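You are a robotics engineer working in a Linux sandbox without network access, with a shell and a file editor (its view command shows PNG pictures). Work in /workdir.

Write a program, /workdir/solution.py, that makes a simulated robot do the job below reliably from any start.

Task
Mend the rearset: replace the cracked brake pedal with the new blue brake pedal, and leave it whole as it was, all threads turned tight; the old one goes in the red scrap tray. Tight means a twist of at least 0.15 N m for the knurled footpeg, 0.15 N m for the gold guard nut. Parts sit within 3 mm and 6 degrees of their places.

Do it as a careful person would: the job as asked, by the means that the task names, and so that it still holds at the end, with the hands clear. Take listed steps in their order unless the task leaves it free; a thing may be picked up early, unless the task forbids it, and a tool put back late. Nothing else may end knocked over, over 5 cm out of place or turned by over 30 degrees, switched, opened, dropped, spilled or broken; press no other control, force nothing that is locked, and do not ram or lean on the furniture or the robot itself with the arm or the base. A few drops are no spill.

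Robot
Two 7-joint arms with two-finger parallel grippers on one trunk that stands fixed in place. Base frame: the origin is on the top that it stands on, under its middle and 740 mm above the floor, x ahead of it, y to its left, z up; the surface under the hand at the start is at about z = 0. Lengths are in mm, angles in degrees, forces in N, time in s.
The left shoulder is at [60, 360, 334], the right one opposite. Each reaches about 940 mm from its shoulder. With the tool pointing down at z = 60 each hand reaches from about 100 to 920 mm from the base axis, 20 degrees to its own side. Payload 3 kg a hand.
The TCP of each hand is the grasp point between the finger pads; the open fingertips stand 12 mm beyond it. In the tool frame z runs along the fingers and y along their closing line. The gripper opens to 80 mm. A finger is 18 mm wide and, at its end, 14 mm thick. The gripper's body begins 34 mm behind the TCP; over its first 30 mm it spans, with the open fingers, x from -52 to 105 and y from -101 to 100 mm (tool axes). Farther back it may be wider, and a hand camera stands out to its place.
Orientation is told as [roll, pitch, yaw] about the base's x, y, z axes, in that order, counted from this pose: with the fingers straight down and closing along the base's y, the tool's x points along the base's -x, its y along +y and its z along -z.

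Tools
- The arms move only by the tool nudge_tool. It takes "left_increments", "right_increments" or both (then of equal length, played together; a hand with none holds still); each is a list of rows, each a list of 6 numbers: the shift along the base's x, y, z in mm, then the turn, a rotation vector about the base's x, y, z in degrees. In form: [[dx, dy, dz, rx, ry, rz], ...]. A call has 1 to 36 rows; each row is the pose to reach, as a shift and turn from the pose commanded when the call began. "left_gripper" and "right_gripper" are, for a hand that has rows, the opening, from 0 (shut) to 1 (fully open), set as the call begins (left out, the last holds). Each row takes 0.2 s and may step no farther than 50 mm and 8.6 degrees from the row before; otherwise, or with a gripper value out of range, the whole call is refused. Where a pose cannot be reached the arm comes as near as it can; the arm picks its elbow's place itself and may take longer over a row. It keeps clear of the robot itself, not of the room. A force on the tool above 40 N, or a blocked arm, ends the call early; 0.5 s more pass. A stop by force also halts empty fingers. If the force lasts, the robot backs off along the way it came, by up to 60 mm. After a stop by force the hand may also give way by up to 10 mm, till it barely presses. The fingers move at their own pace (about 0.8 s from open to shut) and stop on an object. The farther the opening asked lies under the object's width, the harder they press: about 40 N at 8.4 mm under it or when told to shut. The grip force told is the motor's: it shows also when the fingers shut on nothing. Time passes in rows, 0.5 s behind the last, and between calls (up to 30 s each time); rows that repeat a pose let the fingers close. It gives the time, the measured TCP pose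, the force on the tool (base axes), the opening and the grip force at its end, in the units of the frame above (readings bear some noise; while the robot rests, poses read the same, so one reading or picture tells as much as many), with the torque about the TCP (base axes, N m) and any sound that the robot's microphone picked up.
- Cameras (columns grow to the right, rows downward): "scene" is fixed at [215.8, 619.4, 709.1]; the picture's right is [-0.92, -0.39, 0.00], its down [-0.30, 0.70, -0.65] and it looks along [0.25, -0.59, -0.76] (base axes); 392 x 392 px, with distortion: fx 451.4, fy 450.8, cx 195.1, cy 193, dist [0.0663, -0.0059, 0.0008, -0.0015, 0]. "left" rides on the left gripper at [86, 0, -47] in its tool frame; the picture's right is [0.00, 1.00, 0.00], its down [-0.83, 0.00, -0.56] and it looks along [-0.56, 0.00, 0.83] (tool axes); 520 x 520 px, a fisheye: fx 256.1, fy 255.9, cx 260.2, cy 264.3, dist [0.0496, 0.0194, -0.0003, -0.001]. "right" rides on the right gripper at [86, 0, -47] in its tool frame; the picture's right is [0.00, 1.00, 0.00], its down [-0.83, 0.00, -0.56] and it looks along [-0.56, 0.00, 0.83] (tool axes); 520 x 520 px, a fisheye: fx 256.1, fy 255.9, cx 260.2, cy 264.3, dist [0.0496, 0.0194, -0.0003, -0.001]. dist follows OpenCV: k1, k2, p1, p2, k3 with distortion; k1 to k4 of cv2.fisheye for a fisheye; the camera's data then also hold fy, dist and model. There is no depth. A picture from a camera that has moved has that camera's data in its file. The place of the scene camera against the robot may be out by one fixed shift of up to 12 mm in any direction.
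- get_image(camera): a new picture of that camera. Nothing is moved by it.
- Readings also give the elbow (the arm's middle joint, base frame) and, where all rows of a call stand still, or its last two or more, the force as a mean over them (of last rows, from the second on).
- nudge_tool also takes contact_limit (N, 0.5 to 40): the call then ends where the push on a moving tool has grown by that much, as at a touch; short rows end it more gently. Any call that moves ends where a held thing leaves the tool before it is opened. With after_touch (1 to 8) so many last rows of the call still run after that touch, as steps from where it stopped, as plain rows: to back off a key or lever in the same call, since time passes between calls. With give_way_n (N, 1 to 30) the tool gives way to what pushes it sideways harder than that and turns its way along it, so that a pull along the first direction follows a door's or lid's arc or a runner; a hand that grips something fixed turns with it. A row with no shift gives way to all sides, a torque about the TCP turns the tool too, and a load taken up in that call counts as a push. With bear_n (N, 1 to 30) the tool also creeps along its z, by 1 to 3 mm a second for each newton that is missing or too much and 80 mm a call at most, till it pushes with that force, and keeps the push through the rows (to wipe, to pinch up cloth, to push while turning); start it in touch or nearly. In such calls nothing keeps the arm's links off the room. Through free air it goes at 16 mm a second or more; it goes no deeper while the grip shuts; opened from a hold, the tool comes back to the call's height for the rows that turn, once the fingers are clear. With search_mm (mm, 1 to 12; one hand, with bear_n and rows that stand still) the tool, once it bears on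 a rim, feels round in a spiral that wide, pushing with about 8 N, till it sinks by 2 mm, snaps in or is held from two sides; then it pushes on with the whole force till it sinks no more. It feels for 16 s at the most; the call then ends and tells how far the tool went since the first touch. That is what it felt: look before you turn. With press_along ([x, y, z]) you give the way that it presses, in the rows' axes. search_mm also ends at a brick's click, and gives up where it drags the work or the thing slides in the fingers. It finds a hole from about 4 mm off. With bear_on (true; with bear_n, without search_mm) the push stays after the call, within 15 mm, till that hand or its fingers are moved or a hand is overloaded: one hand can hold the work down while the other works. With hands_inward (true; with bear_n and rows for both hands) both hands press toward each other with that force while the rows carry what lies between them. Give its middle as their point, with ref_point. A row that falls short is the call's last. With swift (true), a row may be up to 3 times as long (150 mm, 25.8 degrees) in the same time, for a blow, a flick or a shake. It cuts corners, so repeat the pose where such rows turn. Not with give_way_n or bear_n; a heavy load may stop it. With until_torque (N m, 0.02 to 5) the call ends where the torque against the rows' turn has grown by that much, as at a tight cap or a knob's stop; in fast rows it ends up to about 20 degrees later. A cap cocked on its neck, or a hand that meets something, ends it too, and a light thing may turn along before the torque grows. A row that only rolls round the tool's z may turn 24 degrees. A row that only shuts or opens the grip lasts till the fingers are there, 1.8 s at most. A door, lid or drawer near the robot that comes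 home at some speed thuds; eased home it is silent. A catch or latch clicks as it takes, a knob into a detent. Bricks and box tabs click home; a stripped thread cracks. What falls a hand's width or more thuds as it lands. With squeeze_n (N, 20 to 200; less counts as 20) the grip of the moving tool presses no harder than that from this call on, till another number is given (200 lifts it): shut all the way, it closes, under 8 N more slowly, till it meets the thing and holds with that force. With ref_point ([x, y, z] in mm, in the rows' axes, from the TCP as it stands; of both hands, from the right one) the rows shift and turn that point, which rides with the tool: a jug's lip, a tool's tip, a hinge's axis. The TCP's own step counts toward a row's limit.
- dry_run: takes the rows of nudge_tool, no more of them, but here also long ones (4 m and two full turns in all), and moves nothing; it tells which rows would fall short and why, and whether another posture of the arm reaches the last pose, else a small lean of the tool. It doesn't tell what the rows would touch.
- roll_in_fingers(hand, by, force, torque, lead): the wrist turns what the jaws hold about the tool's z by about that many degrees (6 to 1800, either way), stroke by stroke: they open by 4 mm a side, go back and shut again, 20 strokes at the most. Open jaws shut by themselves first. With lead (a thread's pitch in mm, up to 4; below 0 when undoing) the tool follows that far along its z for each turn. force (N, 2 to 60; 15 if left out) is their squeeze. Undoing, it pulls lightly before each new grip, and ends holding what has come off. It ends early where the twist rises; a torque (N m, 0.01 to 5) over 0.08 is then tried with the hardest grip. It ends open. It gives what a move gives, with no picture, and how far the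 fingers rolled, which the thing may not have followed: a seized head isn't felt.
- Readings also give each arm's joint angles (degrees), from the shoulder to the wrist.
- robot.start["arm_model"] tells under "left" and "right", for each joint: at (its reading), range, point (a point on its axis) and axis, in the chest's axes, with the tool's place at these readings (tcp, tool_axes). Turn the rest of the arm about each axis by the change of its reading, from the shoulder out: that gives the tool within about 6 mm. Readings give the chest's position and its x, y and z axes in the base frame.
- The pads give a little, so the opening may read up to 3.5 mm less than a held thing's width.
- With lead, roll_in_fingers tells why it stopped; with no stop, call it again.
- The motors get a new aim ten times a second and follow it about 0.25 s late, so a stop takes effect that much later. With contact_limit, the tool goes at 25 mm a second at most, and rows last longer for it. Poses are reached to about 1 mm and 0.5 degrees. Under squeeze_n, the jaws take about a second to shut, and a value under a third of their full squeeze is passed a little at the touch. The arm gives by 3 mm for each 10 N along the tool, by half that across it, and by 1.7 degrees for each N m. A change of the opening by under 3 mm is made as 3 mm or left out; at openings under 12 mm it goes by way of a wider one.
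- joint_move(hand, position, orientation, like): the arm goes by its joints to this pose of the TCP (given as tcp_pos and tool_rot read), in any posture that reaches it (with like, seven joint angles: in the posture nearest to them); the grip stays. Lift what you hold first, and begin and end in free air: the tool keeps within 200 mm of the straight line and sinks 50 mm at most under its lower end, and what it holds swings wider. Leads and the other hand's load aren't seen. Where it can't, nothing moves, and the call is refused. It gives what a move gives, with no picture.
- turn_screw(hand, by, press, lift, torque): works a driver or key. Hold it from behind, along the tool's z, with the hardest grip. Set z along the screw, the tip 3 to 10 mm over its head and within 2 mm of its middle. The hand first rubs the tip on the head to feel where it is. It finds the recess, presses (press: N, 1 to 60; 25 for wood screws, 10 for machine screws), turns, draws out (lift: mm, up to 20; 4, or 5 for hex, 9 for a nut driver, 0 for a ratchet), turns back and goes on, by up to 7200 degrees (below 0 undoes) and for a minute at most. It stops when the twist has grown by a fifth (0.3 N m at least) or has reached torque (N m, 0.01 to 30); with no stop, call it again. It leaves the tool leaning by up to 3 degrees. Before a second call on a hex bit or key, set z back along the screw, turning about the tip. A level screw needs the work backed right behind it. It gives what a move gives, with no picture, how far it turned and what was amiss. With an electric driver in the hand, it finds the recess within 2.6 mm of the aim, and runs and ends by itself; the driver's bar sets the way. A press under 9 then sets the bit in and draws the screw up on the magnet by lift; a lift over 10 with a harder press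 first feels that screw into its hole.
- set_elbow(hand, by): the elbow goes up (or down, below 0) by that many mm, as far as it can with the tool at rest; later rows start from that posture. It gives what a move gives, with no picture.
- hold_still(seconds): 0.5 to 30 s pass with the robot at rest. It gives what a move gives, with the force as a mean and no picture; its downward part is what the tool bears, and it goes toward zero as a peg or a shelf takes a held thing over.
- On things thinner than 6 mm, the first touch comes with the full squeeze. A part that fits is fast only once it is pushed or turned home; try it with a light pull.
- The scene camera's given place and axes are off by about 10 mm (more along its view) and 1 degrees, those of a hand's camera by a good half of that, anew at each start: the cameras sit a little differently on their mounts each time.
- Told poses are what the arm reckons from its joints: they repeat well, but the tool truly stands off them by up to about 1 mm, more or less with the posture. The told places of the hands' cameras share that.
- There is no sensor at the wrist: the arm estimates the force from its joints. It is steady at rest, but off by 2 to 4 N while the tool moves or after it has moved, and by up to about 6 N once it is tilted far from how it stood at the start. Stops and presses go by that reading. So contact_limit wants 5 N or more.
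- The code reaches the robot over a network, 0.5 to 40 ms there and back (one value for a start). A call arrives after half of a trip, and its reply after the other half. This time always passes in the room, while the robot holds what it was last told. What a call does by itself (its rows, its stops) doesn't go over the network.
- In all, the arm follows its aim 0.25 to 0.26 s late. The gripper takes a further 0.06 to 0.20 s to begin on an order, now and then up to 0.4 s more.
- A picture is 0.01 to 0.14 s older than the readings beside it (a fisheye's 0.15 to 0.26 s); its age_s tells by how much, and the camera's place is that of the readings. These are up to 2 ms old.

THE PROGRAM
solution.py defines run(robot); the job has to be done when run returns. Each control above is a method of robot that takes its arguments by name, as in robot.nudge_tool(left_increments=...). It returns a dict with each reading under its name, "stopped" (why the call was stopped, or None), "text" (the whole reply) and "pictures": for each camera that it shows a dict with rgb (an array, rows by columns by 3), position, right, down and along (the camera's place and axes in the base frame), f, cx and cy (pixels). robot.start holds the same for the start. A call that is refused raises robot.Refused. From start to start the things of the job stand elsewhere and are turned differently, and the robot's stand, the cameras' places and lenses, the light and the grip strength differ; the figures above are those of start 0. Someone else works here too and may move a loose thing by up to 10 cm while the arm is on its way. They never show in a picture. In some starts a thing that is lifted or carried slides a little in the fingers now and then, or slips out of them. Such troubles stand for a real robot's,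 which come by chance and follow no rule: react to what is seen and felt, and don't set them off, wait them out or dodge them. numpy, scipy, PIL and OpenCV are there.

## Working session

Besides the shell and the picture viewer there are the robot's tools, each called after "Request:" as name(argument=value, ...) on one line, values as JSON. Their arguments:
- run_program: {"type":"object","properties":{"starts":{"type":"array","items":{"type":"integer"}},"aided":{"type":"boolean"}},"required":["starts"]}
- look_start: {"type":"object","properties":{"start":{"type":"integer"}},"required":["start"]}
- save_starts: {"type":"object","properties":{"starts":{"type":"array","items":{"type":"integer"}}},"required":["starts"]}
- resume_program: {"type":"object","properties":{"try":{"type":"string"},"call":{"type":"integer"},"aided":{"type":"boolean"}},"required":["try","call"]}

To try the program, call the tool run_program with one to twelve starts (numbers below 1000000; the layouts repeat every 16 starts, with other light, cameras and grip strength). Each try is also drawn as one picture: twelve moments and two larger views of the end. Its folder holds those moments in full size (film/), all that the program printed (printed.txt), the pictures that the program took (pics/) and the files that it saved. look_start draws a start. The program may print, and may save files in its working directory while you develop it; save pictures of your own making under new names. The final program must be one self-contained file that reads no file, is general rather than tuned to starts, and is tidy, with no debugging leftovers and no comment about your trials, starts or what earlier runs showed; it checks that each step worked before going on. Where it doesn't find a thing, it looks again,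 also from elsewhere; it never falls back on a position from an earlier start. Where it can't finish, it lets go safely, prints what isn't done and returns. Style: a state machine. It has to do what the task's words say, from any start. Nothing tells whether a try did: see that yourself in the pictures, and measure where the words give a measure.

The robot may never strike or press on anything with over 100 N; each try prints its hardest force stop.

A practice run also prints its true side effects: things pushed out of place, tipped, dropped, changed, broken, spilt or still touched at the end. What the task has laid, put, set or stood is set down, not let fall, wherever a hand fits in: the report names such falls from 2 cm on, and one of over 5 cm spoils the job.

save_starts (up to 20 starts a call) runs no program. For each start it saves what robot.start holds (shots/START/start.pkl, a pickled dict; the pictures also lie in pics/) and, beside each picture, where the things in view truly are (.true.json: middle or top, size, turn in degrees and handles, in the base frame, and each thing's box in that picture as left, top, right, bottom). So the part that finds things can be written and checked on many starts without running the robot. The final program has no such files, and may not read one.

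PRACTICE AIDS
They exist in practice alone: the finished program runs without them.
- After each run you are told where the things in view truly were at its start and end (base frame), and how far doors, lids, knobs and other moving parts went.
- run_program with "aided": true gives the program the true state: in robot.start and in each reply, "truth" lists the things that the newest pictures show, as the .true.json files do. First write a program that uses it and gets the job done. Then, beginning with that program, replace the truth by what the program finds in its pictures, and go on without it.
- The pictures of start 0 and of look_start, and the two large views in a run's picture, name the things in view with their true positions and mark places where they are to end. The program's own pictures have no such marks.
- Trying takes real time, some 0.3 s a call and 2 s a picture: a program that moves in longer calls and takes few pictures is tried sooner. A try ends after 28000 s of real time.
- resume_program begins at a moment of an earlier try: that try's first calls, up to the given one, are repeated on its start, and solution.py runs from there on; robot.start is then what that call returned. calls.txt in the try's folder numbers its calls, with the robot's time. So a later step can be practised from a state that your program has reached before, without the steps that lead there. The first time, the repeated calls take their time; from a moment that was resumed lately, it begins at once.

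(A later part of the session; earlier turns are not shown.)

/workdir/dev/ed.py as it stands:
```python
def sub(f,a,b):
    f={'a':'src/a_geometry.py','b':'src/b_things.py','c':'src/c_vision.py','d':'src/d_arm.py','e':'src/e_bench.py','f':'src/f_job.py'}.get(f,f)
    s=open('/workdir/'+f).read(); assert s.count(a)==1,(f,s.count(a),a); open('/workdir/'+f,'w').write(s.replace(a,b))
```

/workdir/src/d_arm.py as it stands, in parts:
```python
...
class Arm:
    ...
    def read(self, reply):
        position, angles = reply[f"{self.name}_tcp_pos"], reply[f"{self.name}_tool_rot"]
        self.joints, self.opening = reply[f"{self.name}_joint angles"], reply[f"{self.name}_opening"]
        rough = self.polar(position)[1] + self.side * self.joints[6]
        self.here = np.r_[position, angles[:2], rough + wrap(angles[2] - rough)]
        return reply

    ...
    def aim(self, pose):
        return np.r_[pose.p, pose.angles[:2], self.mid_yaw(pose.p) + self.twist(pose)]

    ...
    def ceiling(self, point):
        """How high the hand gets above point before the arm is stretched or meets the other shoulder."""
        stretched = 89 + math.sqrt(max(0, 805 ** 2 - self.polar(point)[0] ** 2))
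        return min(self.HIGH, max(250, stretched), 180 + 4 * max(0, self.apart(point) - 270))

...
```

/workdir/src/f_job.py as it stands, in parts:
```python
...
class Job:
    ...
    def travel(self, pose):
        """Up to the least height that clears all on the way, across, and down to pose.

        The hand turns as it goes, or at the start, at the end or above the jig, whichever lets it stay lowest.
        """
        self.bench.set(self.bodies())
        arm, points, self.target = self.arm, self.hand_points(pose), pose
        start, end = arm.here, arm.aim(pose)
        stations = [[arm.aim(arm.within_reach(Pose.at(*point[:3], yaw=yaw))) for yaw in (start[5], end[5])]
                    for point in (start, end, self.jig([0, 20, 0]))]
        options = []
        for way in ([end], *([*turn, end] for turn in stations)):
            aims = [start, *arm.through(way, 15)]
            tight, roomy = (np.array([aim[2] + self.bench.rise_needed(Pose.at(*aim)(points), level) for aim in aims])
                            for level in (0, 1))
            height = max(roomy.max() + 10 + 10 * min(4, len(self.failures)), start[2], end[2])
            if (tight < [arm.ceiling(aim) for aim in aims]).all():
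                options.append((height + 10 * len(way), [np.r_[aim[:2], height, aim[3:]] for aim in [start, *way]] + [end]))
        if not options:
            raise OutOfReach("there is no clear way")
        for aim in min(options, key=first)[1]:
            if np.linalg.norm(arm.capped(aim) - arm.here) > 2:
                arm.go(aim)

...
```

```bash
cd /workdir && cat src/e_bench.py src/b_things.py; cat dev/offline.py; cat dev/spy.py; cat dev/build.sh dev/lg.sh
```

```text
# ---------------------------------------------------------------------------- planning

class Bench:
    """A map of the heights on the table. Bodies are pairs of prisms and their pose."""
    CELL = 5.0
    XS, YS = np.arange(-100, 900, CELL), np.arange(-850, 850, CELL)
    MARGINS = (5, 15, 25)

    def __init__(self, views, bodies):
        """What is neither green nor a known body is taken to rise steeply from its near edge.

        Wide things may overhang the green at their sides, and shiny rims mirror it, so both get a margin.
        """
        bare = self.paint(bodies, 15) > 0
        for view in views:
            bare |= view.from_above("table", self.XS, self.YS, 0) > 0.6
        unknown = cv2.morphologyEx(np.uint8(~bare), cv2.MORPH_OPEN, np.ones((3, 3), np.uint8))
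        inward = cv2.distanceTransform(unknown, cv2.DIST_L2, 5) * self.CELL
        onward = np.zeros(unknown.shape)
        for column in range(unknown.shape[1]):
            onward[:, column] = (onward[:, column - 1] + self.CELL) * unknown[:, column]
        large = self.grown(np.uint8(inward > 25), 25)
        wide = cv2.morphologyEx(unknown, cv2.MORPH_OPEN, self.sideways(100))
        depth = np.maximum.reduce([inward, onward * large, cv2.dilate(onward * wide, self.sideways(40))])
        self.clutter = np.clip(2 * depth, 22 * cv2.dilate(large, self.sideways(45)), 280)
        self.heights = self.padded = self.room = None

    def cells(self, points):
        index = np.rint((np.asarray(points)[..., :2] - [self.XS[0], self.YS[0]]) / self.CELL).astype(int)
        return np.clip(index[..., 1], 0, len(self.YS) - 1), np.clip(index[..., 0], 0, len(self.XS) - 1)

    def sideways(self, reach):
        return np.ones((2 * round(reach / self.CELL) + 1, 1), np.uint8)

    def grown(self, heights, margin):
        size = 2 * round(margin / self.CELL) + 1
        return cv2.dilate(heights, cv2.getStructuringElement(cv2.MORPH_ELLIPSE, (size, size)))

    def paint(self, bodies, margin=0):
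        heights = np.zeros((len(self.YS), len(self.XS)))
        solids = [pose(prism.corners()) for prisms, pose in bodies for prism in prisms]
        for corners in sorted(solids, key=lambda solid: solid[:, 2].max()):
            rows, columns = self.cells(corners)
            cv2.fillConvexPoly(heights, cv2.convexHull(np.int32(np.c_[columns, rows])), corners[:, 2].max() + 2)
        return self.grown(heights, margin)

    def set(self, bodies):
        self.heights = np.maximum(self.clutter, self.paint(bodies))
        self.padded = [self.grown(self.heights, margin) for margin in self.MARGINS]
        self.room = cv2.distanceTransform(np.uint8(self.heights == 0), cv2.DIST_L2, 5) * self.CELL

    def rise_needed(self, points, level=0):
        """By how much the points have to go up to be clear of everything."""
        return (self.padded[level][self.cells(points)] - points[:, 2]).max()

    def squeeze(self, points):
        """How tight a place the points are in: 0 with room all round, infinite where they touch."""
        tight = [self.rise_needed(points, level) > 0 for level in range(len(self.MARGINS))]
        return math.inf if tight[0] else 60.0 * sum(tight)


# ---------------------------------------------------------------------------- the things
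# The jig's frame: origin on the table under the pedal's pivot, x along the fitted pedal.

STUDS = ((-74.0, 46.0), (-24.0, 52.0))
PLATE = slab(-110.2, 110.2, -58.1, 102.1, 2.1, 5.9, "navy", step=4)
PLATE_BOLTS = [disc(x, y, 4.4, 10.9, 11.1, "steel") for x in (-99.3, 99.3) for y in (-47.15, 91.15)]
BRACKET_BOLTS = [disc(6.1, 66.1, 5.6, 34.4, 34.6, "steel"), disc(50.25, 75.1, 5.6, 34.4, 34.6, "steel")]
FITTED_NUTS = [disc(x, y, 11, 63.5, 72.9, "gold", step=2) for x, y in STUDS]
JIG_BODY = [PLATE, *PLATE_BOLTS, slab(-92, 66, -20, 90, 0, 36), slab(-82, -16, -8, 100, 0, 55),
            disc(0, 0, 8, 0, 61), *(disc(x, y, 4, 0, 70) for x, y in STUDS)]
TRAY = [slab(-75, 75, -115, 115, 7, 30, "red", radius=14, step=4)]
TRAY_FLOOR = 4.0
TRAY_BODY = [slab(-75, 75, -115, 115, 0, TRAY_FLOOR), slab(-75, -65, -115, 115, 0, 30), slab(65, 75, -115, 115, 0, 30),
             slab(-75, 75, -115, -105, 0, 30), slab(-75, 75, 105, 115, 0, 30)]
ROBOT_BODY = [disc(0, 0, 62, 0, 900, step=8), *(disc(60, y, 78, 0, 420, step=8) for y in (-360, 360)),
              *(Prism([(60, y, 80), (88, y + 85, 20), (-80, y + 85, 20), (-80, y - 85, 20), (88, y - 85, 20)], 0, 100)
                for y in (-360, 360))]

PALM = np.vstack([block_points(-32, 32, -104, 104, 34), block_points(-105, 0, -28, 28, 32),
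                  block_points(0, 52, -50, 50, 50)])
WRIST = disc(0, 0, 140, 0, 175, step=20).level(175)
JAW_ROOM, TURNING_ROOM = 18.0, 12.0


def finger_points(opening):
    """Points under the fingers, in the hand frame."""
    return np.vstack([block_points(-9, 9, side * opening / 2, side * (opening / 2 + out), z, step=4)
                      for side in (1, -1) for out, z in ((14, -12), (45, 10))])


def palm_points(hand):
    """Points under the rest of the hand; where it leans, the wrist may come low as well."""
    return np.vstack([PALM, WRIST]) if hand.tilt > 25 else PALM


class Grip:
    """The hand's pose in a part's frame, what the shut jaws read, and the stance that the part is set down in."""

    def __init__(self, hand, width, stance=Pose.at(), cost=0):
        self.hand, self.width, self.stance, self.cost = hand, width, stance, cost
        self.fingers = finger_points(width + JAW_ROOM)


def all_round(x, y, z, width):
    return [Grip(Pose.at(x, y, z, yaw=yaw), width) for yaw in range(0, 360, 15)]


def leaning(grips):
    """The same grips for where an upright hand can't get."""
    return [Grip(grip.hand.shifted(z=2.5) * Pose.at(pitch=30), grip.width, cost=400) for grip in grips]


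class Part:
    """A loose part. Its frame has the origin on its underside, below the place to grip.

    shape: what the cameras look for; rests: shape and stances for each way that it can lie, upright first.
    body: what the hand keeps clear of; gap: the room that it wants round it on the table.
    grips: those that serve on the jig; spare_grips: those that only serve to shift it on the table.
    stem: the middle and width of a round stretch by which it is raised when it has fallen over.
    tipping: the tilt from which it falls back on its foot.
    cell: the grain at which it is looked for.
    seat: its place in the jig's frame; entry: the height of its underside where it meets its stud.
    hover: by how much the hand stays above the grip on the seated part, to turn clear of its neighbours.
    probes: the offsets (x, y, yaw) at which it is offered to its studs.
    place: "jig", "table", "tray", "hand", "lost", or "astray" where it is found but has to be put straight.
    """
    pitch, thread, hover = 0.0, 0.0, 0.0
    gap, cell, stem = 60.0, 2.5, None
    probes = [(0, 0, 0), (0, 0, 0)]

    def __init__(self, name, seat):
        self.name, self.seat = name, seat
        self.pose, self.place = None, "jig"
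        self.corners = corners_of(self.body)
        self.height = self.corners[:, 2].max()

    def lowest(self, pose):
        return pose(self.corners)[:, 2].min()

    def resting(self, pose):
        """The stance that has the attitude of pose."""
        return Pose([0, 0, pose.p[2] - self.lowest(pose)], pose.R)

    def settled(self, planned, met):
        """The hand's pose once the jaws have shut; their grooves centre what is round."""
        return Pose([*planned.p[:2], met.p[2]], met.R)

    def grips_at(self, pose):
        """The grips that get the part on from pose, and those that only shift it."""
        if pose.tilt < 30:
            return self.grips, self.spare_grips
        if not self.stem:
            return [], []
        middle, width = self.stem
        fingers, raising, shifting = finger_points(width), [], []
        along = math.degrees(math.atan2(pose.R[1, 2], pose.R[0, 2]))
        for yaw, lean in itertools.product(range(0, 360, 180 if pose.tilt < 150 else 30), (0, -15, 30, 45, 50)):
            hand = Pose.at(*pose(middle), pitch=lean, yaw=along + yaw)
            hand = pose.inverse() * hand.shifted(z=max(0, self.lowest(pose) + 1.5 - hand(fingers)[:, 2].min()))
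            stance = self.best_stance(hand, fingers)
            if stance.tilt < (self.tipping if pose.tilt < 150 else 112):
                raising.append(Grip(hand, width, stance))
            if lean == 0:
                shifting.append(Grip(hand, width, self.resting(pose)))
        return raising, shifting

    def best_stance(self, held, fingers):
        """The most upright stance in which a leaning hand, at held in the part's frame, can set the part down."""
        stances = []
        for lean in range(-50, 76, 2):
            hand = Pose.at(pitch=lean)
            pose = hand * held.inverse()
            floor = min(self.lowest(pose), hand(fingers)[:, 2].min())
            if hand(palm_points(hand))[:, 2].min() > floor + 6:
                stances.append(Pose([0, 0, pose.p[2] - floor], pose.R))
        return min(stances, key=lambda stance: stance.tilt)


class Footpeg(Part):
    shape = [disc(0, 0, 12.5, 72.8, 78.6, "black")]
    rests = [(shape, [Pose.at()]),
             ([disc(0, 0, 12.3, 0, 71.5, "grey", step=2)] + shape, headings(Pose.at(z=12.3, pitch=90)))]
    body, gap, cell = [disc(0, 0, 12.5, 0, 80)], 160.0, 2.0
    grips, stem, tipping = all_round(0, 0, 56, 23.0), ((0, 0, 62), 23.0), 2.5
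    spare_grips = leaning(grips)
    entry, pitch, thread, torque = 61.0, 1.5, 7.0, 0.3


class Nut(Part):
    shape = [disc(0, 0, 11, 4.5, 13.9, "gold"), disc(0, 0, 8.25, 0.3, 4.5, "gold")]
    rests = [(shape, [Pose.at()]), (shape, headings(Pose.at(z=10.8, pitch=90), 10)), (shape, [Pose.at(z=14, pitch=180)])]
    body, cell = [disc(0, 0, 11, 4.5, 14.5), disc(0, 0, 8.25, 0, 4.5)], 1.5
    grips, stem, tipping = all_round(0, 0, 13.5, 20.5), ((0, 0, 9), 20.5), 28.0
    spare_grips = leaning(grips)
    entry, pitch, thread, torque, hover = 70.0, 1.0, 6.2, 0.25, 3.0


class Guard(Part):
    outline = [(-11.7, 46.4, 16.8), (-11.9, -1.5, 11.7), (12.2, -3.5, 11.7), (40.8, 51.0, 13.1)]
    shape = [Prism(outline, 0, 4.5, "grey", shiny=True),
             disc(-10, 43, 3.4, 4.4, 4.5, step=0.5), disc(40, 49, 3.4, 4.4, 4.5, step=0.5)]
    rests = [(shape, headings())]
    body = [Prism(outline, 0, 5), slab(-16, 16, -6, 6, 5, 19)]
    grips = [Grip(Pose.at(z=19, yaw=yaw), 11.3) for yaw in (0, 180)]
    spare_grips = leaning(grips)
    entry, probes = 70.0, [(0, 0, 0), (0.8, 0, 0), (-0.8, 0, 0), (0, 0.8, 0), (0, -0.8, 0)]

    def settled(self, planned, met):
        """The pads square up its flat fin."""
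        return Pose.at(met.p[0], 0, met.p[2], *met.angles[:2], planned.yaw)


def pedal_shape(colour):
    knee, toe = (60.3, -15.9, 7.4), (123.0, -7.7, 8.7)
    return [Prism([(-46, 6, 8.9), (0, 0, 13.1)], 0, 12, colour, shiny=True),
            Prism([(0, 0, 15.0), knee], 0, 12, colour, shiny=True),
            Prism([knee, toe], 0, 12, colour, shiny=True),
            disc(0, 0, 14.8, 0, 14.3, colour, shiny=True),
            disc(*toe[:2], 6.8, 12, 45.4, colour, shiny=True),
            disc(-46, 6, 3.4, 11.9, 12, step=0.5)]


class Pedal(Part):
    body, gap = pedal_shape(None)[:5], 100.0
    grips = [Grip(Pose.at(z=14, yaw=yaw), 29.3) for yaw in (-8, 172)]
    toe_grips, stem, tipping = all_round(123.0, -7.7, 36, 14.7), ((123.0, -7.7, 37), 14.7), 12.0
    spare_grips = toe_grips + leaning(grips + toe_grips)
    entry, probes = 48.0, [(0, 0, 0), (0, 0, 1.2), (0, 0, -1.2), (0, 0, 0)]

    def __init__(self, name, colour):
        super().__init__(name, Pose.at(z=31))
        self.shape = pedal_shape(colour)
        sides = [Pose.at(), Pose.at(roll=90, pitch=-7.9), Pose.at(roll=-90, pitch=6.5)]
        self.rests = [(self.shape, headings(self.resting(side))) for side in sides]


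exec(open('/workdir/dev/lib.py').read())
class Fake:
    class Refused(Exception): pass
    def __init__(s):
        s.h={'left':np.array([300.,0,330,0,0,0]),'right':np.array([430.,-620,430,0,0,-35])}; s.op={'left':80,'right':80}; s.start=s.reply(); s.paths=[]; s.t=0
    def reply(s,stop=None):
        r={'stopped':stop}
        for n,h in s.h.items():
            side=1 if n=='left' else -1; az=math.degrees(math.atan2(h[1]-360*side,h[0]-60))
            r[n+'_tcp_pos']=h[:3].tolist(); r[n+'_tool_rot']=[h[3],h[4],wrap(h[5])]; r[n+'_joint angles']=[0]*6+[(h[5]-az)*side]; r[n+'_opening']=s.op[n]; r[n+'_force']=[0,0,0]
        return r
    def hold_still(s,**k): return s.reply()
    def dry_run(s,**k): return {'text':'every row is in reach'}
    def nudge_tool(s,**k):
        n='left' if 'left_increments' in k else 'right'; o=Pose.at(*s.h[n]); prev=np.zeros(6)
        assert len(k[n+'_increments'])<=36
        for row in k[n+'_increments']:
            row=np.array(row); assert np.linalg.norm(row[:3]-prev[:3])<=50 and np.linalg.norm(row[3:]-prev[3:])<=8.6; prev=row
            p=o.moved(row); s.h[n]=np.r_[p.p,p.angles[:2],s.h[n][5]+wrap(p.yaw-s.h[n][5])]; s.t+=.2
            if s.job.part and s.job.part.place=='hand': s.paths.append(s.h[n].copy())
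            pts=p(np.vstack([s.job.hand_points(p),disc(0,0,60,0,175,step=20).level(175)]))
            for t in s.things:
                q=Pose.at(*t['centre'][:2],yaw=t['yaw']).inverse()(pts); sx,sy,sz=t['size']
                top=sz*np.clip(0.5+q[:,1]/sy+0.08,0,1) if 'leaflet' in t['name'] else t['centre'][2]+sz/2
                d=np.max([abs(q[:,0])-sx/2,abs(q[:,1])-sy/2,(q[:,2]-top)*(.6 if 'leaflet' in t['name'] else 1)],0).min()
                s.clear[t['name'][-5:]]=min(s.clear.get(t['name'][-5:],999),round(d))
        s.t+=.5
        if n+'_gripper' in k: s.op[n]=k[n+'_gripper']*80 or s.job.grip.width
        return s.reply()
def setup(run):
    f=Fake(); job=f.job=Job(f); c=cal(run); M=[m for m in metas(run) if m['state']=='survey']
    views=[mview(run,m,c[m['cam']][0]) for m in M]
    for a in job.arms: a.mount,a.jig=c[a.name]
    job.jig=c['left'][1]; job.arm=job.arms[1]; job.arms[0].resting=True
    for p in job.parts: p.pose=UP(M[-1]['poses'][p.name][0]); p.place=M[-1]['poses'][p.name][1]
    job.tray=job.find_anywhere('tray',TRAY,views[7:]); job.bench=Bench(views,job.bodies())
    f.things=list({(t['name'],tuple(t['centre'])):t for m in M for t in m['truth'] or [] if 'centre' in t and any(k in t['name'] for k in('pan','leaflet','awning'))}.values()); f.clear={}
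    return f,job
def picture(job,f,extra):
    job.bench.set(job.bodies()); h=job.bench.padded[0]
    im=cv2.applyColorMap(np.uint8(np.clip(np.sqrt(h/280)*255,0,255)),cv2.COLORMAP_VIRIDIS)[...,::-1]
    im=cv2.resize(im,None,fx=2.5,fy=2.5,interpolation=cv2.INTER_NEAREST).copy()
    px=lambda p:np.int32(np.round((np.asarray(p)[...,:2]-[-100,-850])/2+1))
    for body,pose,col in extra:
        for pr in body: cv2.polylines(im,[px(pose(pr.level(0)))],True,col,1)
    for p in f.paths: cv2.circle(im,tuple(px(p).tolist()),1,(255,255,255),-1)
    return im[170:680,40:340].transpose(1,0,2)[::-1,::-1]
if __name__=='__main__':
    ims=[]; find0=find; find=lambda v,*a,**k: v.pose if isinstance(v,Part) else find0(v,*a,**k)
    for run in sys.argv[1:]:
        f,job=setup(run); extra=[(job.new.body,job.new.pose,(0,200,255))]; out=[]; t0=time.time()
        for a in job.arms: a.look=lambda: None
        job.single_out=lambda part,view: part
        job.find_tray=lambda: job.look_down_on(job.tray.p)
        def uns():
            a=job.arm; a.go(a.aim(a.twisted(a.here[:3]+[0,0,8],30))); job.grip=Grip(Pose.at(z=job.part.grips[0].hand.p[2]),job.grip.width); return State.LIFT
        job.unscrew=uns
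        job.out_of_place=lambda parts: []
        job.inspect=lambda: State.DONE
        def down():
            a=job.arm; a.go(a.aim(job.goal*job.grip.hand)); hs=[p[2] for p in f.paths[n0[0]:]]
            out.append('%s:%s>%s r%.0f/%.0f tw%.0f/%.0f z%.0f'%(a.name[0].upper(),job.part.name[:2]+job.part.name[-1],job.bound_for[:2],r0[0],a.polar(a.here)[0],r0[1],a.twist(a.pose),max(hs)))
            if job.bound_for!='jig': extra.append((job.part.body,job.goal,(255,60,60)))
            return State.RELEASE
        n0=[0]; r0=[0,0]; lift=job.lift
        def lift2():
            n0[0]=len(f.paths); r0[:]=job.arm.polar(job.arm.here)[0],job.arm.twist(job.arm.pose); return lift()
        job.lift=lift2; job.lay=job.mount=down
        state=State.PLAN
        try:
            while state is not State.DONE: state=getattr(job,state.name.lower())()
        except Trouble as e: out.append('TROUBLE %s'%e)
        print(run[4:],'%.0fs %.0f'%(time.time()-t0,f.t),f.clear,' | '.join(out)); ims.append(picture(job,f,extra))
    sheet(ims,3)


# ---- development wrapper
import pickle as _pk, time as _tm, traceback as _tb
np.set_printoptions(suppress=True, linewidth=220)
def _P(p): return None if p is None else np.r_[p.p, p.angles].round(2).tolist()
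class Spy:
    def __init__(s, robot):
        s.robot, s.start, s.Refused = robot, robot.start, robot.Refused
        s.f = open("log.txt", "w", buffering=1); s.n = 0; s.job = None; s.state = ""; s.t = 0; s.meta = []; s.truth = None; s.dry = False
    def log(s, *a): print(*a, file=s.f)
    def true(s):
        j = s.job
        if not (s.truth and j.part): return
        key = {"footpeg": "footpeg", "heel guard": "heel", "cracked pedal": "cracked", "blue pedal": "blue"}.get(j.part.name, "nut")
        for t in s.truth:
            if key in t["name"] and "centre" in t:
                s.log("      T", key, t["centre"], t["yaw"], "tilt", t["tilt"], t["foot_top_z"], "inhand", j.arm.pose.inverse()(t["centre"]).round(1), round(wrap(t["yaw"] - j.arm.here[5]), 1))
    def __getattr__(s, name):
        def call(**kw):
            try: r = getattr(s.robot, name)(**kw)
            except s.Refused as e:
                s.log("REFUSED", name, e); raise
            s.n += 1; s.t = r.get("time_s", s.t); s.truth = r.get("truth") or s.truth
            if name == "get_image":
                j = s.job; arm = next(a for a in j.arms if a.name == kw["camera"]) if kw["camera"] != "scene" else j.arm
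                s.truth = r.get("truth")
                s.meta.append(dict(n=s.n, cam=kw["camera"], state=s.state, part=j.part and j.part.name, here=arm.here, open=arm.opening, mount=_P(arm.mount), jig=_P(arm.jig), grip=_P(j.grip and j.grip.hand), truth=s.truth,
                                   poses={p.name: (_P(p.pose), p.place) for p in j.parts}, pic={k: v for k, v in r["pictures"][kw["camera"]].items() if k != "rgb"}))
                _pk.dump(s.meta, open("meta.pkl", "wb"))
                s.log("  %d PIC %s" % (s.n, kw["camera"]))
                return r
            if name == "dry_run":
                if "fall short" in r["text"] or not s.dry: s.log("  %d dry" % s.n, r["text"][:260])
                s.dry = True; return r
            h = kw.get("hand") or next((k.split("_")[0] for k in kw if k.endswith("_increments")), None)
            if h:
                rows = kw.get(h + "_increments"); opt = {k.replace(h + "_", ""): (round(v, 2) if isinstance(v, float) else v) for k, v in kw.items() if not k.endswith("_increments") and k != "hand"}
                skip = ("stopped", "text", "time_s", "truth", "pictures", "chest", "left_", "right_", "arm_model")
                ex = {k[:40]: str(v)[:90] for k, v in r.items() if not k.startswith(skip) and "joints allow" not in k and not k.startswith(("head pan", "stops so"))}
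                s.log("  %d %.0f %s %s" % (s.n, s.t, h[0].upper(), name[:4]), "%dx%s" % (len(rows), np.round(rows[-1], 1).tolist()) if rows else "", opt or "", "->", r[h + "_tcp_pos"], r[h + "_tool_rot"],
                      "F", r[h + "_force"], "op", r[h + "_opening"], "j", np.round(r[h + "_joint angles"]).astype(int).tolist(), (r["stopped"] or "")[:150], ex or "")
            return r
        return call
def run(robot):
    spy = Spy(robot); job = spy.job = Job(spy); t0 = _tm.time()
    def wrapped(name, method):
        def state():
            if spy.t > 2300: print("dev stop"); raise StopIteration
            spy.state = name; c0 = _tm.process_time()
            spy.log(name.upper(), job.part.name if job.part else "", "t=%.0f" % spy.t)
            try: nxt = method()
            except Trouble as e:
                spy.log("TROUBLE", e); spy.true(); raise
            if name == "survey":
                for a in job.arms: spy.log("   cal", a.name, _P(a.mount), _P(a.jig))
            if name in ("plan", "sight", "grasp", "carry", "search", "verify", "unscrew") and job.part:
                spy.log("   =", job.arm.name, job.part.name, job.part.place, "pose", _P(job.part.pose), "grip", _P(job.grip and job.grip.hand), "aside" if job.aside else "", "goal", _P(job.goal), job.bound_for, "cpu %.1f" % (_tm.process_time() - c0))
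            if name != 'plan': spy.true()
            DEV(job, spy, name, nxt)
            return nxt
        return state
    for st in State:
        if st is not State.DONE: setattr(job, st.name.lower(), wrapped(st.name.lower(), getattr(job, st.name.lower())))
    try: SETUP(job, spy); job.run()
    except StopIteration: pass
    except Exception:
        spy.log(_tb.format_exc()); print(_tb.format_exc()[-600:])
    print("sim %.0f real %.0f calls %d" % (spy.t, _tm.time() - t0, spy.n))
def DEV(job, spy, name, nxt): pass
def SETUP(job, spy): pass
#!/bin/bash
# usage: build.sh [final | hookfile]
cd /workdir
if [ "$1" = final ]; then cat src/[a-z]_*.py > solution.py
else cat src/[a-z]_*.py dev/spy.py $1 > solution.py; fi
python3 -m pyflakes solution.py 2>/dev/null; python3 -c "import ast;ast.parse(open('solution.py').read())" && wc -l solution.py
#!/bin/bash
# compact view of a log on stdin
sed -E -e 's/stopped in row ([0-9]+) \((left|right) hand\): /S\1 /; s/the force on the tool changed by as much as was asked.*/touch/; s/\[|\]|,|\x27//g; s/ nudg//; s/squeeze_n: 200 //; s/contact_limit/cl/; s/-0\.0 /0 /g; s/\.0\b//g; s/ +/ /g' | cut -c1-${1:-230}
```

```bash
cd /workdir && cat dev/ed.py && python3 - <<'E'
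exec(open('dev/ed.py').read())
sub('f','''            height = max(roomy.max() + 10 + 10 * min(4, len(self.failures)), start[2], end[2])
            if (tight < [arm.ceiling(aim) for aim in aims]).all():
                options.append((height + 10 * len(way), [np.r_[aim[:2], height, aim[3:]] for aim in [start, *way]] + [end]))
''','''            height = max(min(roomy.max(), tight.max() + 60) + 10 + 10 * min(4, len(self.failures)), start[2], end[2])
            if (tight < [arm.ceiling(aim) for aim in aims]).all():
                options.append((max(height, roomy.max()) + 10 * len(way),
                                [np.r_[aim[:2], height, aim[3:]] for aim in [start, *way]] + [end]))
''')
E
dev/build.sh; ls runs | tail -30; python3 dev/offline.py 019_start39 019_start45 019_start33 019_start32
```

```text
def sub(f,a,b):
    f={'a':'src/a_geometry.py','b':'src/b_things.py','c':'src/c_vision.py','d':'src/d_arm.py','e':'src/e_bench.py','f':'src/f_job.py'}.get(f,f)
    s=open('/workdir/'+f).read(); assert s.count(a)==1,(f,s.count(a),a); open('/workdir/'+f,'w').write(s.replace(a,b))
1454 solution.py
016_start12
016_start14
016_start15
016_start2
016_start26
016_start3
016_start4
016_start5
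016_start7
016_start8
016_start9
017_start15
017_start26
017_start4
017_start5
017_start8
017_start9
018_start3
019_start32
019_start33
019_start34
019_start35
019_start37
019_start38
019_start39
019_start41
019_start43
019_start44
019_start45
019_start46
start39 1s 275 {'aflet': 6, 'r can': 97, 'p pan': 33, 'y can': 88, 'e tin': 73} L:fog>ta r384/716 tw30/95 z189 | R:gu1>ta r457/541 tw30/-26 z97 | R:gu2>ta r411/624 tw30/-100 z96 | R:hed>ta r437/719 tw-34/77 z101 | R:crl>tr r374/627 tw-41/-126 z156 | R:bll>ji r361/374 tw-31/139 z156 | R:hed>ji r719/437 tw77/-34 z111 | R:gu2>ji r624/411 tw-100/110 z106 | R:gu1>ji r541/457 tw-26/110 z106 | L:fog>ji r716/384 tw95/110 z189
start45 1s 238 {'aflet': 10, 'p pan': 31, 'r can': 44, 'y can': 120, 'e tin': 70} L:fog>ta r440/513 tw30/42 z202 | L:gu1>ta r401/462 tw30/69 z97 | L:gu2>ta r445/434 tw30/59 z96 | L:hed>ta r385/472 tw14/6 z159 | L:crl>tr r440/339 tw11/-112 z96 | L:bll>ji r755/440 tw-139/11 z96 | L:hed>ji r472/385 tw6/14 z159 | L:gu2>ji r434/445 tw59/110 z106 | L:gu1>ji r462/401 tw69/110 z106 | L:fog>ji r513/440 tw102/110 z202
start33 2s 288 {'aflet': 21, 'r can': 189, 'p pan': 48, 'y can': 90, 'e tin': 88} R:fog>ta r433/474 tw30/27 z142 | R:gu1>ta r517/372 tw30/74 z106 | R:gu2>ta r471/364 tw30/24 z104 | R:hed>ta r495/415 tw-31/-30 z119 | R:crl>tr r433/686 tw-38/-125 z96 | L:bll>ta r607/477 tw-88/61 z148 | L:bll>ji r574/363 tw-106/2 z96 | R:hed>ji r415/495 tw-30/-31 z119 | R:gu2>ji r364/471 tw24/110 z106 | R:gu1>ji r372/517 tw74/110 z106 | R:fog>ji r474/433 tw102/110 z142
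start32 1s 236 {'aflet': 26, 'p pan': 28, 'r can': 48, 'y can': 176, 'e tin': 112} L:fog>ta r452/548 tw30/37 z142 | L:gu1>ta r423/662 tw30/78 z99 | L:gu2>ta r464/484 tw30/48 z96 | L:hed>ta r402/560 tw6/-14 z239 | L:crl>tr r452/377 tw3/-121 z96 | L:bll>ji r675/452 tw42/3 z87 | L:hed>ji r560/402 tw-14/6 z239 | L:gu2>ji r484/464 tw48/110 z106 | L:gu1>ji r662/423 tw93/110 z106 | L:fog>ji r548/452 tw97/110 z142
```

Request:
run_program(starts=[33,34,46,44,39,45], aided=true)

```text
start 33: the program ran to its end; ended at 1138 s after 482 calls; force stops 0; side effects: none; picture: runs/020_start33/film.png
truly, at the start (base frame, mm): blue brake pedal middle [152.0, -222.0, 23.0], turned 4.0 degrees; heel guard middle [262.0, 86.0, 64.0], turned -98.0 degrees; knurled footpeg middle [228.0, 39.0, 87.0], turned -98.0 degrees; gold guard nut middle [284.0, 106.0, 66.0], turned -98.0 degrees; gold guard nut middle [283.0, 56.0, 66.0], turned -98.0 degrees; cracked brake pedal middle [219.0, 1.0, 53.0], turned -98.0 degrees; red scrap tray top [320.0, 269.0, 4.0], turned -98.0 degrees; awning degreaser can middle [685.0, 461.0, 107.0], turned -98.0 degrees; rearset leaflet middle [584.0, 71.0, 133.0], turned -96.0 degrees; steel drip pan middle [511.0, 485.0, 10.0], turned -98.0 degrees; awning silicone spray can middle [555.0, -490.0, 107.0], turned -98.0 degrees; red scrap tray middle [320.0, 269.0, 15.0], turned -98.0 degrees
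truly, at the end (base frame, mm): blue brake pedal middle [219.0, 1.0, 53.0], turned -98.0 degrees; heel guard middle [263.0, 86.0, 64.0], turned -98.0 degrees; knurled footpeg middle [228.0, 39.0, 87.0], turned 3.0 degrees; gold guard nut middle [284.0, 106.0, 66.0], turned -40.0 degrees; gold guard nut middle [283.0, 56.0, 66.0], turned -32.0 degrees; cracked brake pedal middle [322.0, 268.0, 27.0], turned 173.0 degrees; red scrap tray top [320.0, 269.0, 4.0], turned -98.0 degrees; awning silicone spray can middle [555.0, -490.0, 107.0], turned -98.0 degrees; awning copper paste tin middle [435.0, -479.0, 34.0], turned -98.0 degrees; awning degreaser can middle [685.0, 461.0, 107.0], turned -98.0 degrees
sim 1138 real 1493 calls 482

start 34: the program ran to its end; ended at 1149 s after 484 calls; force stops 0; side effects: none; picture: runs/020_start34/film.png
truly, at the start (base frame, mm): blue brake pedal middle [314.0, -302.0, 23.0], turned 114.0 degrees; heel guard middle [286.0, 1.0, 64.0], turned -85.0 degrees; knurled footpeg middle [263.0, -52.0, 87.0], turned -85.0 degrees; gold guard nut middle [302.0, 26.0, 66.0], turned -85.0 degrees; gold guard nut middle [313.0, -23.0, 66.0], turned -85.0 degrees; cracked brake pedal middle [262.0, -91.0, 53.0], turned -85.0 degrees; red scrap tray top [301.0, 193.0, 4.0], turned -85.0 degrees; rearset leaflet middle [606.0, 44.0, 133.0], turned -76.0 degrees; awning copper paste tin middle [581.0, -510.0, 34.0], turned -85.0 degrees; awning silicone spray can middle [700.0, -494.0, 107.0], turned -85.0 degrees; steel drip pan middle [526.0, -510.0, 10.0], turned -85.0 degrees; red scrap tray middle [301.0, 193.0, 15.0], turned -85.0 degrees; awning degreaser can middle [613.0, 462.0, 107.0], turned -85.0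 degrees
truly, at the end (base frame, mm): blue brake pedal middle [262.0, -91.0, 53.0], turned -85.0 degrees; heel guard middle [286.0, 2.0, 64.0], turned -85.0 degrees; knurled footpeg middle [263.0, -52.0, 87.0], turned 16.0 degrees; gold guard nut middle [302.0, 26.0, 66.0], turned -25.0 degrees; gold guard nut middle [313.0, -23.0, 66.0], turned -15.0 degrees; cracked brake pedal middle [303.0, 193.0, 27.0], turned -174.0 degrees; red scrap tray top [301.0, 193.0, 4.0], turned -85.0 degrees; awning degreaser can middle [613.0, 462.0, 107.0], turned -85.0 degrees; awning copper paste tin middle [581.0, -510.0, 34.0], turned -85.0 degrees; awning silicone spray can middle [700.0, -494.0, 107.0], turned -85.0 degrees; steel drip pan middle [526.0, -510.0, 10.0], turned -85.0 degrees
carry: the left arm stopped in row 6 (left hand): the held thing left the tool
sim 1149 real 1440 calls 484

start 46: the program ran to its end; ended at 1107 s after 463 calls; force stops 1, the hardest at 44 N; side effects: none; picture: runs/020_start46/film.png
truly, at the start (base frame, mm): blue brake pedal middle [296.0, -258.0, 23.0], turned -141.0 degrees; heel guard middle [254.0, 45.0, 64.0], turned -100.0 degrees; knurled footpeg middle [218.0, 0.0, 87.0], turned -100.0 degrees; gold guard nut middle [276.0, 65.0, 66.0], turned -100.0 degrees; gold guard nut middle [273.0, 14.0, 66.0], turned -100.0 degrees; cracked brake pedal middle [207.0, -38.0, 53.0], turned -100.0 degrees; red scrap tray top [318.0, 226.0, 4.0], turned -100.0 degrees; rearset leaflet middle [552.0, -76.0, 133.0], turned -90.0 degrees; awning silicone spray can middle [524.0, -541.0, 107.0], turned -100.0 degrees; red scrap tray middle [318.0, 226.0, 15.0], turned -100.0 degrees; awning degreaser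 can middle [690.0, 404.0, 107.0], turned -100.0 degrees; awning copper paste tin middle [405.0, -526.0, 34.0], turned -100.0 degrees; steel drip pan middle [517.0, 435.0, 10.0], turned -100.0 degrees; steel drip pan middle [352.0, -511.0, 10.0], turned -100.0 degrees
truly, at the end (base frame, mm): blue brake pedal middle [207.0, -38.0, 53.0], turned -100.0 degrees; heel guard middle [254.0, 45.0, 64.0], turned -100.0 degrees; knurled footpeg middle [218.0, 0.0, 87.0], turned -165.0 degrees; gold guard nut middle [276.0, 65.0, 66.0], turned -40.0 degrees; gold guard nut middle [273.0, 14.0, 67.0], turned -31.0 degrees; cracked brake pedal middle [318.0, 226.0, 27.0], turned 171.0 degrees; red scrap tray top [318.0, 226.0, 4.0], turned -100.0 degrees; awning silicone spray can middle [524.0, -541.0, 107.0], turned -100.0 degrees; awning copper paste tin middle [405.0, -526.0, 34.0], turned -100.0 degrees; steel drip pan middle [352.0, -511.0, 10.0], turned -100.0 degrees
sim 1107 real 1369 calls 463

start 44: the program ran to its end; ended at 1149 s after 493 calls; force stops 0; side effects: none; picture: runs/020_start44/film.png
truly, at the start (base frame, mm): blue brake pedal middle [247.0, -279.0, 23.0], turned -29.0 degrees; heel guard middle [272.0, 55.0, 64.0], turned -94.0 degrees; knurled footpeg middle [240.0, 6.0, 87.0], turned -94.0 degrees; gold guard nut middle [292.0, 76.0, 66.0], turned -94.0 degrees; gold guard nut middle [294.0, 26.0, 66.0], turned -94.0 degrees; cracked brake pedal middle [233.0, -32.0, 53.0], turned -94.0 degrees; red scrap tray top [318.0, 241.0, 4.0], turned -94.0 degrees; rearset leaflet middle [562.0, -144.0, 133.0], turned -84.0 degrees; awning silicone spray can middle [598.0, -502.0, 107.0], turned -94.0 degrees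; awning degreaser can middle [670.0, 455.0, 107.0], turned -94.0 degrees; awning copper paste tin middle [478.0, -498.0, 34.0], turned -94.0 degrees; red scrap tray middle [318.0, 241.0, 15.0], turned -94.0 degrees; steel drip pan middle [424.0, -489.0, 10.0], turned -94.0 degrees; steel drip pan middle [496.0, 468.0, 10.0], turned -94.0 degrees
truly, at the end (base frame, mm): blue brake pedal middle [233.0, -32.0, 53.0], turned -95.0 degrees; heel guard middle [272.0, 54.0, 64.0], turned -94.0 degrees; knurled footpeg middle [240.0, 6.0, 87.0], turned -153.0 degrees; gold guard nut middle [292.0, 76.0, 66.0], turned -43.0 degrees; gold guard nut middle [294.0, 26.0, 66.0], turned -34.0 degrees; cracked brake pedal middle [320.0, 241.0, 27.0], turned 176.0 degrees; red scrap tray top [318.0, 241.0, 4.0], turned -94.0 degrees; awning silicone spray can middle [598.0, -502.0, 107.0], turned -94.0 degrees; awning copper paste tin middle [478.0, -498.0, 34.0], turned -94.0 degrees; awning degreaser can middle [670.0, 455.0, 107.0], turned -94.0 degrees; steel drip pan middle [424.0, -489.0, 10.0], turned -94.0 degrees
sim 1149 real 1479 calls 493

start 39: the program ran to its end; ended at 1151 s after 472 calls; force stops 0; side effects: none; picture: runs/020_start39/film.png
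truly, at the start (base frame, mm): blue brake pedal middle [348.0, -87.0, 23.0], turned 64.0 degrees; heel guard middle [210.0, 42.0, 64.0], turned -96.0 degrees; knurled footpeg middle [178.0, -5.0, 87.0], turned -96.0 degrees; gold guard nut middle [231.0, 63.0, 66.0], turned -96.0 degrees; gold guard nut middle [232.0, 13.0, 66.0], turned -96.0 degrees; cracked brake pedal middle [169.0, -43.0, 53.0], turned -96.0 degrees; red scrap tray top [263.0, 227.0, 4.0], turned -96.0 degrees; rearset leaflet middle [531.0, -67.0, 133.0], turned -99.0 degrees; awning degreaser can middle [621.0, 430.0, 107.0], turned -96.0 degrees; steel drip pan middle [447.0, 449.0, 10.0], turned -96.0 degrees; red scrap tray middle [263.0, 227.0, 15.0], turned -96.0 degrees; awning silicone spray can middle [520.0, -524.0, 107.0], turned -96.0 degrees
truly, at the end (base frame, mm): blue brake pedal middle [169.0, -43.0, 53.0], turned -97.0 degrees; heel guard middle [211.0, 43.0, 64.0], turned -96.0 degrees; knurled footpeg middle [178.0, -5.0, 87.0], turned 8.0 degrees; gold guard nut middle [231.0, 63.0, 66.0], turned -38.0 degrees; gold guard nut middle [232.0, 13.0, 66.0], turned -28.0 degrees; cracked brake pedal middle [263.0, 227.0, 27.0], turned 174.0 degrees; red scrap tray top [263.0, 227.0, 4.0], turned -96.0 degrees; awning silicone spray can middle [520.0, -524.0, 107.0], turned -96.0 degrees; awning copper paste tin middle [400.0, -517.0, 34.0], turned -96.0 degrees; awning degreaser can middle [621.0, 430.0, 107.0], turned -96.0 degrees; steel drip pan middle [346.0, -506.0, 10.0], turned -96.0 degrees
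sim 1151 real 1530 calls 472

start 45: the program ran to its end; ended at 1123 s after 471 calls; force stops 1, the hardest at 47 N; side effects: none; picture: runs/020_start45/film.png
truly, at the start (base frame, mm): blue brake pedal middle [285.0, -322.0, 23.0], turned 112.0 degrees; heel guard middle [213.0, -20.0, 64.0], turned -101.0 degrees; knurled footpeg middle [176.0, -65.0, 87.0], turned -101.0 degrees; gold guard nut middle [235.0, 0.0, 66.0], turned -101.0 degrees; gold guard nut middle [232.0, -51.0, 66.0], turned -101.0 degrees; cracked brake pedal middle [164.0, -102.0, 53.0], turned -101.0 degrees; red scrap tray top [280.0, 160.0, 4.0], turned -101.0 degrees; rearset leaflet middle [532.0, -142.0, 133.0], turned -103.0 degrees; awning silicone spray can middle [474.0, -610.0, 107.0], turned -101.0 degrees; awning degreaser can middle [654.0, 333.0, 107.0], turned -101.0 degrees; awning copper paste tin middle [355.0, -592.0, 34.0], turned -101.0 degrees; steel drip pan middle [302.0, -577.0, 10.0], turned -101.0 degrees; red scrap tray middle [280.0, 160.0, 15.0], turned -101.0 degrees; steel drip pan middle [482.0, 366.0, 10.0], turned -101.0 degrees
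truly, at the end (base frame, mm): blue brake pedal middle [164.0, -102.0, 53.0], turned -101.0 degrees; heel guard middle [213.0, -20.0, 64.0], turned -100.0 degrees; knurled footpeg middle [176.0, -65.0, 87.0], turned 17.0 degrees; gold guard nut middle [235.0, 0.0, 66.0], turned -35.0 degrees; gold guard nut middle [232.0, -51.0, 66.0], turned -25.0 degrees; cracked brake pedal middle [279.0, 145.0, 27.0], turned 170.0 degrees; red scrap tray top [280.0, 160.0, 4.0], turned -101.0 degrees; awning silicone spray can middle [474.0, -610.0, 107.0], turned -101.0 degrees; awning copper paste tin middle [355.0, -592.0, 34.0], turned -101.0 degrees; steel drip pan middle [302.0, -577.0, 10.0], turned -101.0 degrees
grasp: the left arm can't reach its aim
sim 1123 real 1421 calls 471
```

```bash
cd /workdir && for s in 46 45; do echo == $s; grep -n -i -E "force (on the tool )?(above|of|rose|exceed)|40 N|TROUBLE" runs/020_start$s/log.txt | cut -c1-400; done; ls runs/020_start46; cat runs/020_start46/printed.txt; grep -n -i "force" runs/020_start46/calls.txt | head
```

```text
== 46
== 45
364:TROUBLE the left arm can't reach its aim
calls.txt
film
film.png
log.txt
meta.pkl
pics
printed.txt
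solution.py
sim 1107 real 1369 calls 463
```

```bash
cd /workdir && for s in 46 45; do echo == $s; grep -n "stopped" runs/020_start$s/log.txt | grep -v "changed by as much" | dev/lg.sh 330; done; sed -n 352,385p runs/020_start45/log.txt | dev/lg.sh
```

```text
== 46
642: 437 1000 R 14x0.6 0.5 -14.5 0.1 0.1 -0.1 {cl: 6} -> 218.2 -0.5 109 -0.2 0 -138.5 F -0.8 2.3 -2.1 op 23 j 29 2 37 158 -4 20 -153 S13 the force on the tool passed its limit at 44 N (the readings are from after the stop); the commanded pose is now the m 
== 45
658: 444 1012 L 14x0.4 0.1 -14.8 0 -0.1 0.1 {cl: 6} -> 175.8 -64.3 109.2 -0.1 -0.1 -9.9 F -0.7 -3.1 -3.2 op 23 j 36 10 37 149 -14 24 75 S13 the force on the tool passed its limit at 47 N (the readings are from after the stop); the commanded pose is now the me 
 T heel 484 185 10 -30 tilt 0 0 19 inhand -31.5 25.1 -69.7 0.3
PLAN heel guard t=521
 = left cracked pedal jig pose 175.99 -64.41 31 0 0 -100.72 grip 0 0 14 0 0 -8 goal 460 170 0 0 0 -30 table cpu 0
SIGHT cracked pedal t=521
 263 523 L 6x0 0 190.3 0 0 0 -> 498.3 147.1 270.9 0.1 -0.1 -30.3 F -0.7 1.2 -2.2 op 29.2 j 131 20 -108 134 24 54 -22 
 264 525 L 6x-185.2 -6.3 -0.9 0 0.1 0 -> 313.7 141.1 269.5 -0.1 -0.1 -30.2 F -0.4 -0.4 -2.9 op 29.2 j 160 63 -122 157 51 76 -30 
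 266 PIC left
 = left cracked pedal jig pose 175.99 -64.41 31 0 0 -100.72 grip 0 0 14 0 0 -8 goal 460 170 0 0 0 -30 table cpu 0.1
 T cracked 165 -102 53 -100 tilt 2 27 78 inhand -6.4 -284.6 -216.9 -69.8
GRASP cracked pedal t=526
 267 527 L 1x0 0 0 0 0 0 {gripper: 0.59} -> 313.9 141.1 269.4 -0.1 0 -30.2 F -0.3 -0.3 -2.8 op 47.2 j 159 63 -122 157 51 76 -30 
 268 529 L 12x-137.9 -205.4 0 0 -0.1 -78.6 -> 239.2 -4.4 269.2 -0.1 0.3 -83.5 F -0.8 1.7 -1.1 op 47.2 j 164 69 -110 144 61 85 -66 {left hand out of reach approached as fa: "row 8 (row 8: the arm would meet the robots body; short b
TROUBLE the left arm cant reach its aim
 T cracked 165 -102 53 -100 tilt 2 27 78 inhand 89.7 -84.4 -215.9 -16.5
RECOVER cracked pedal t=529
 269 530 L 4x0 0 45 0 0 0 -> 239.2 -3.4 314.4 -0.2 0.2 -83.3 F -2.8 2.3 -0.6 op 47.2 j 162 72 -116 140 58 92 -67 
 T cracked 165 -102 53 -100 tilt 2 27 78 inhand 90.2 -84.3 -261.4 -16.7
PLAN cracked pedal t=530
 270 532 L 4x0 0 115.6 0 0 0 -> 238.9 -3.6 429.8 -0.1 0.2 -83.4 F -1.1 0.9 -1.4 op 47.2 j 152 74 -128 126 53 109 -69 
 271 536 L 21x191.1 623.6 0.2 0 -0.3 118.4 -> 430 619.7 430 0 -0.2 35.3 F -3 -0.1 -0.1 op 47.2 j 70 45 -124 123 36 87 -30 
 272 541 L join {position: 430 619.7 430 orientation: 0 0 np.float64(35.30000000000001) like: -35.06470550301119 -15 0 120 0 75 np.float64(0.23529449698881422)} -> 429.9 619.3 430.1 0 0.1 35.4 F -1.1 1.6 -0.6 op 47.2 j -35 -20 0 1
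 = left cracked pedal jig pose 175.98 -64.32 31 0 0 -100.79 grip 0 0 14 0 0 -8 goal 460 170 0 0 0 -30 table cpu 0
SIGHT cracked pedal t=541
 273 545 L 16x-97 -450.2 -0.1 0.1 -0.1 0 -> 332.7 169.4 429.9 0 0.1 35.4 F -0.7 2.4 -0.1 op 47.2 j -10 -51 32 141 24 86 45 
 274 546 L 5x0.2 -0.3 -159.9 0.1 -0.1 0 -> 333.4 169.2 270.1 0 -0.3 35.4 F -0.8 1.2 -0.4 op 47.2 j -7 -46 43 160 33 62 44 
 276 PIC left
 = left cracked pedal jig pose 175.98 -64.32 31 0 0 -100.79 grip 0 0 14 0 0 -8 goal 460 170 0 0 0 -30 table cpu 0.2
 T cracked 165 -102 53 -100 tilt 2 27 78 inhand -295.9 -123.5 -215.1 -135.4
GRASP cracked pedal t=547
 277 552 L 21x-157.4 -233.5 0 0.3 0.4 -144.2 -> 175.8 -64.6 270 0.2 0.3 -108.9 F -2.6 0.5 0.7 op 47.2 j 27 -20 47 143 18 52 -48 
 278 554 L 6x0.2 0.3 -185 -0.2 0.3 0.1 -> 175.8 -63.7 85.3 0 0.1 -108.8 F -0.3 0.3 -0.3 op 47.2 j 28 17 42 147 -30 23 -13 
 279 556 L 9x0.2 -0.6 -32.3 -0.1 0 0 {cl: 9} -> 176.2 -63.9 52.2 -0.2 -0.3 -108.7 F -2.3 -1.4 -0.8 op 47.2 j 34 23 33 145 -39 19 -6 
 280 558 L 7x-0.2 -0.4 -7.2 0.2 -0.3 -0.1 {cl: 9} -> 176.3 -65.2 45.8 -0.1 0.2 -108.8 F -2.2 2.3 -0.1 op 47.2 j 36 24 32 145 -40 19 -5 
 281 559 L 1x0 0 0 0 0 0 {gripper: 0} -> 176.1 -65.1 45.7 0 0.2 -108.8 F -1.2 0 -1.4 op 29.2 j 36 24 32 145 -40 19 -5 
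```

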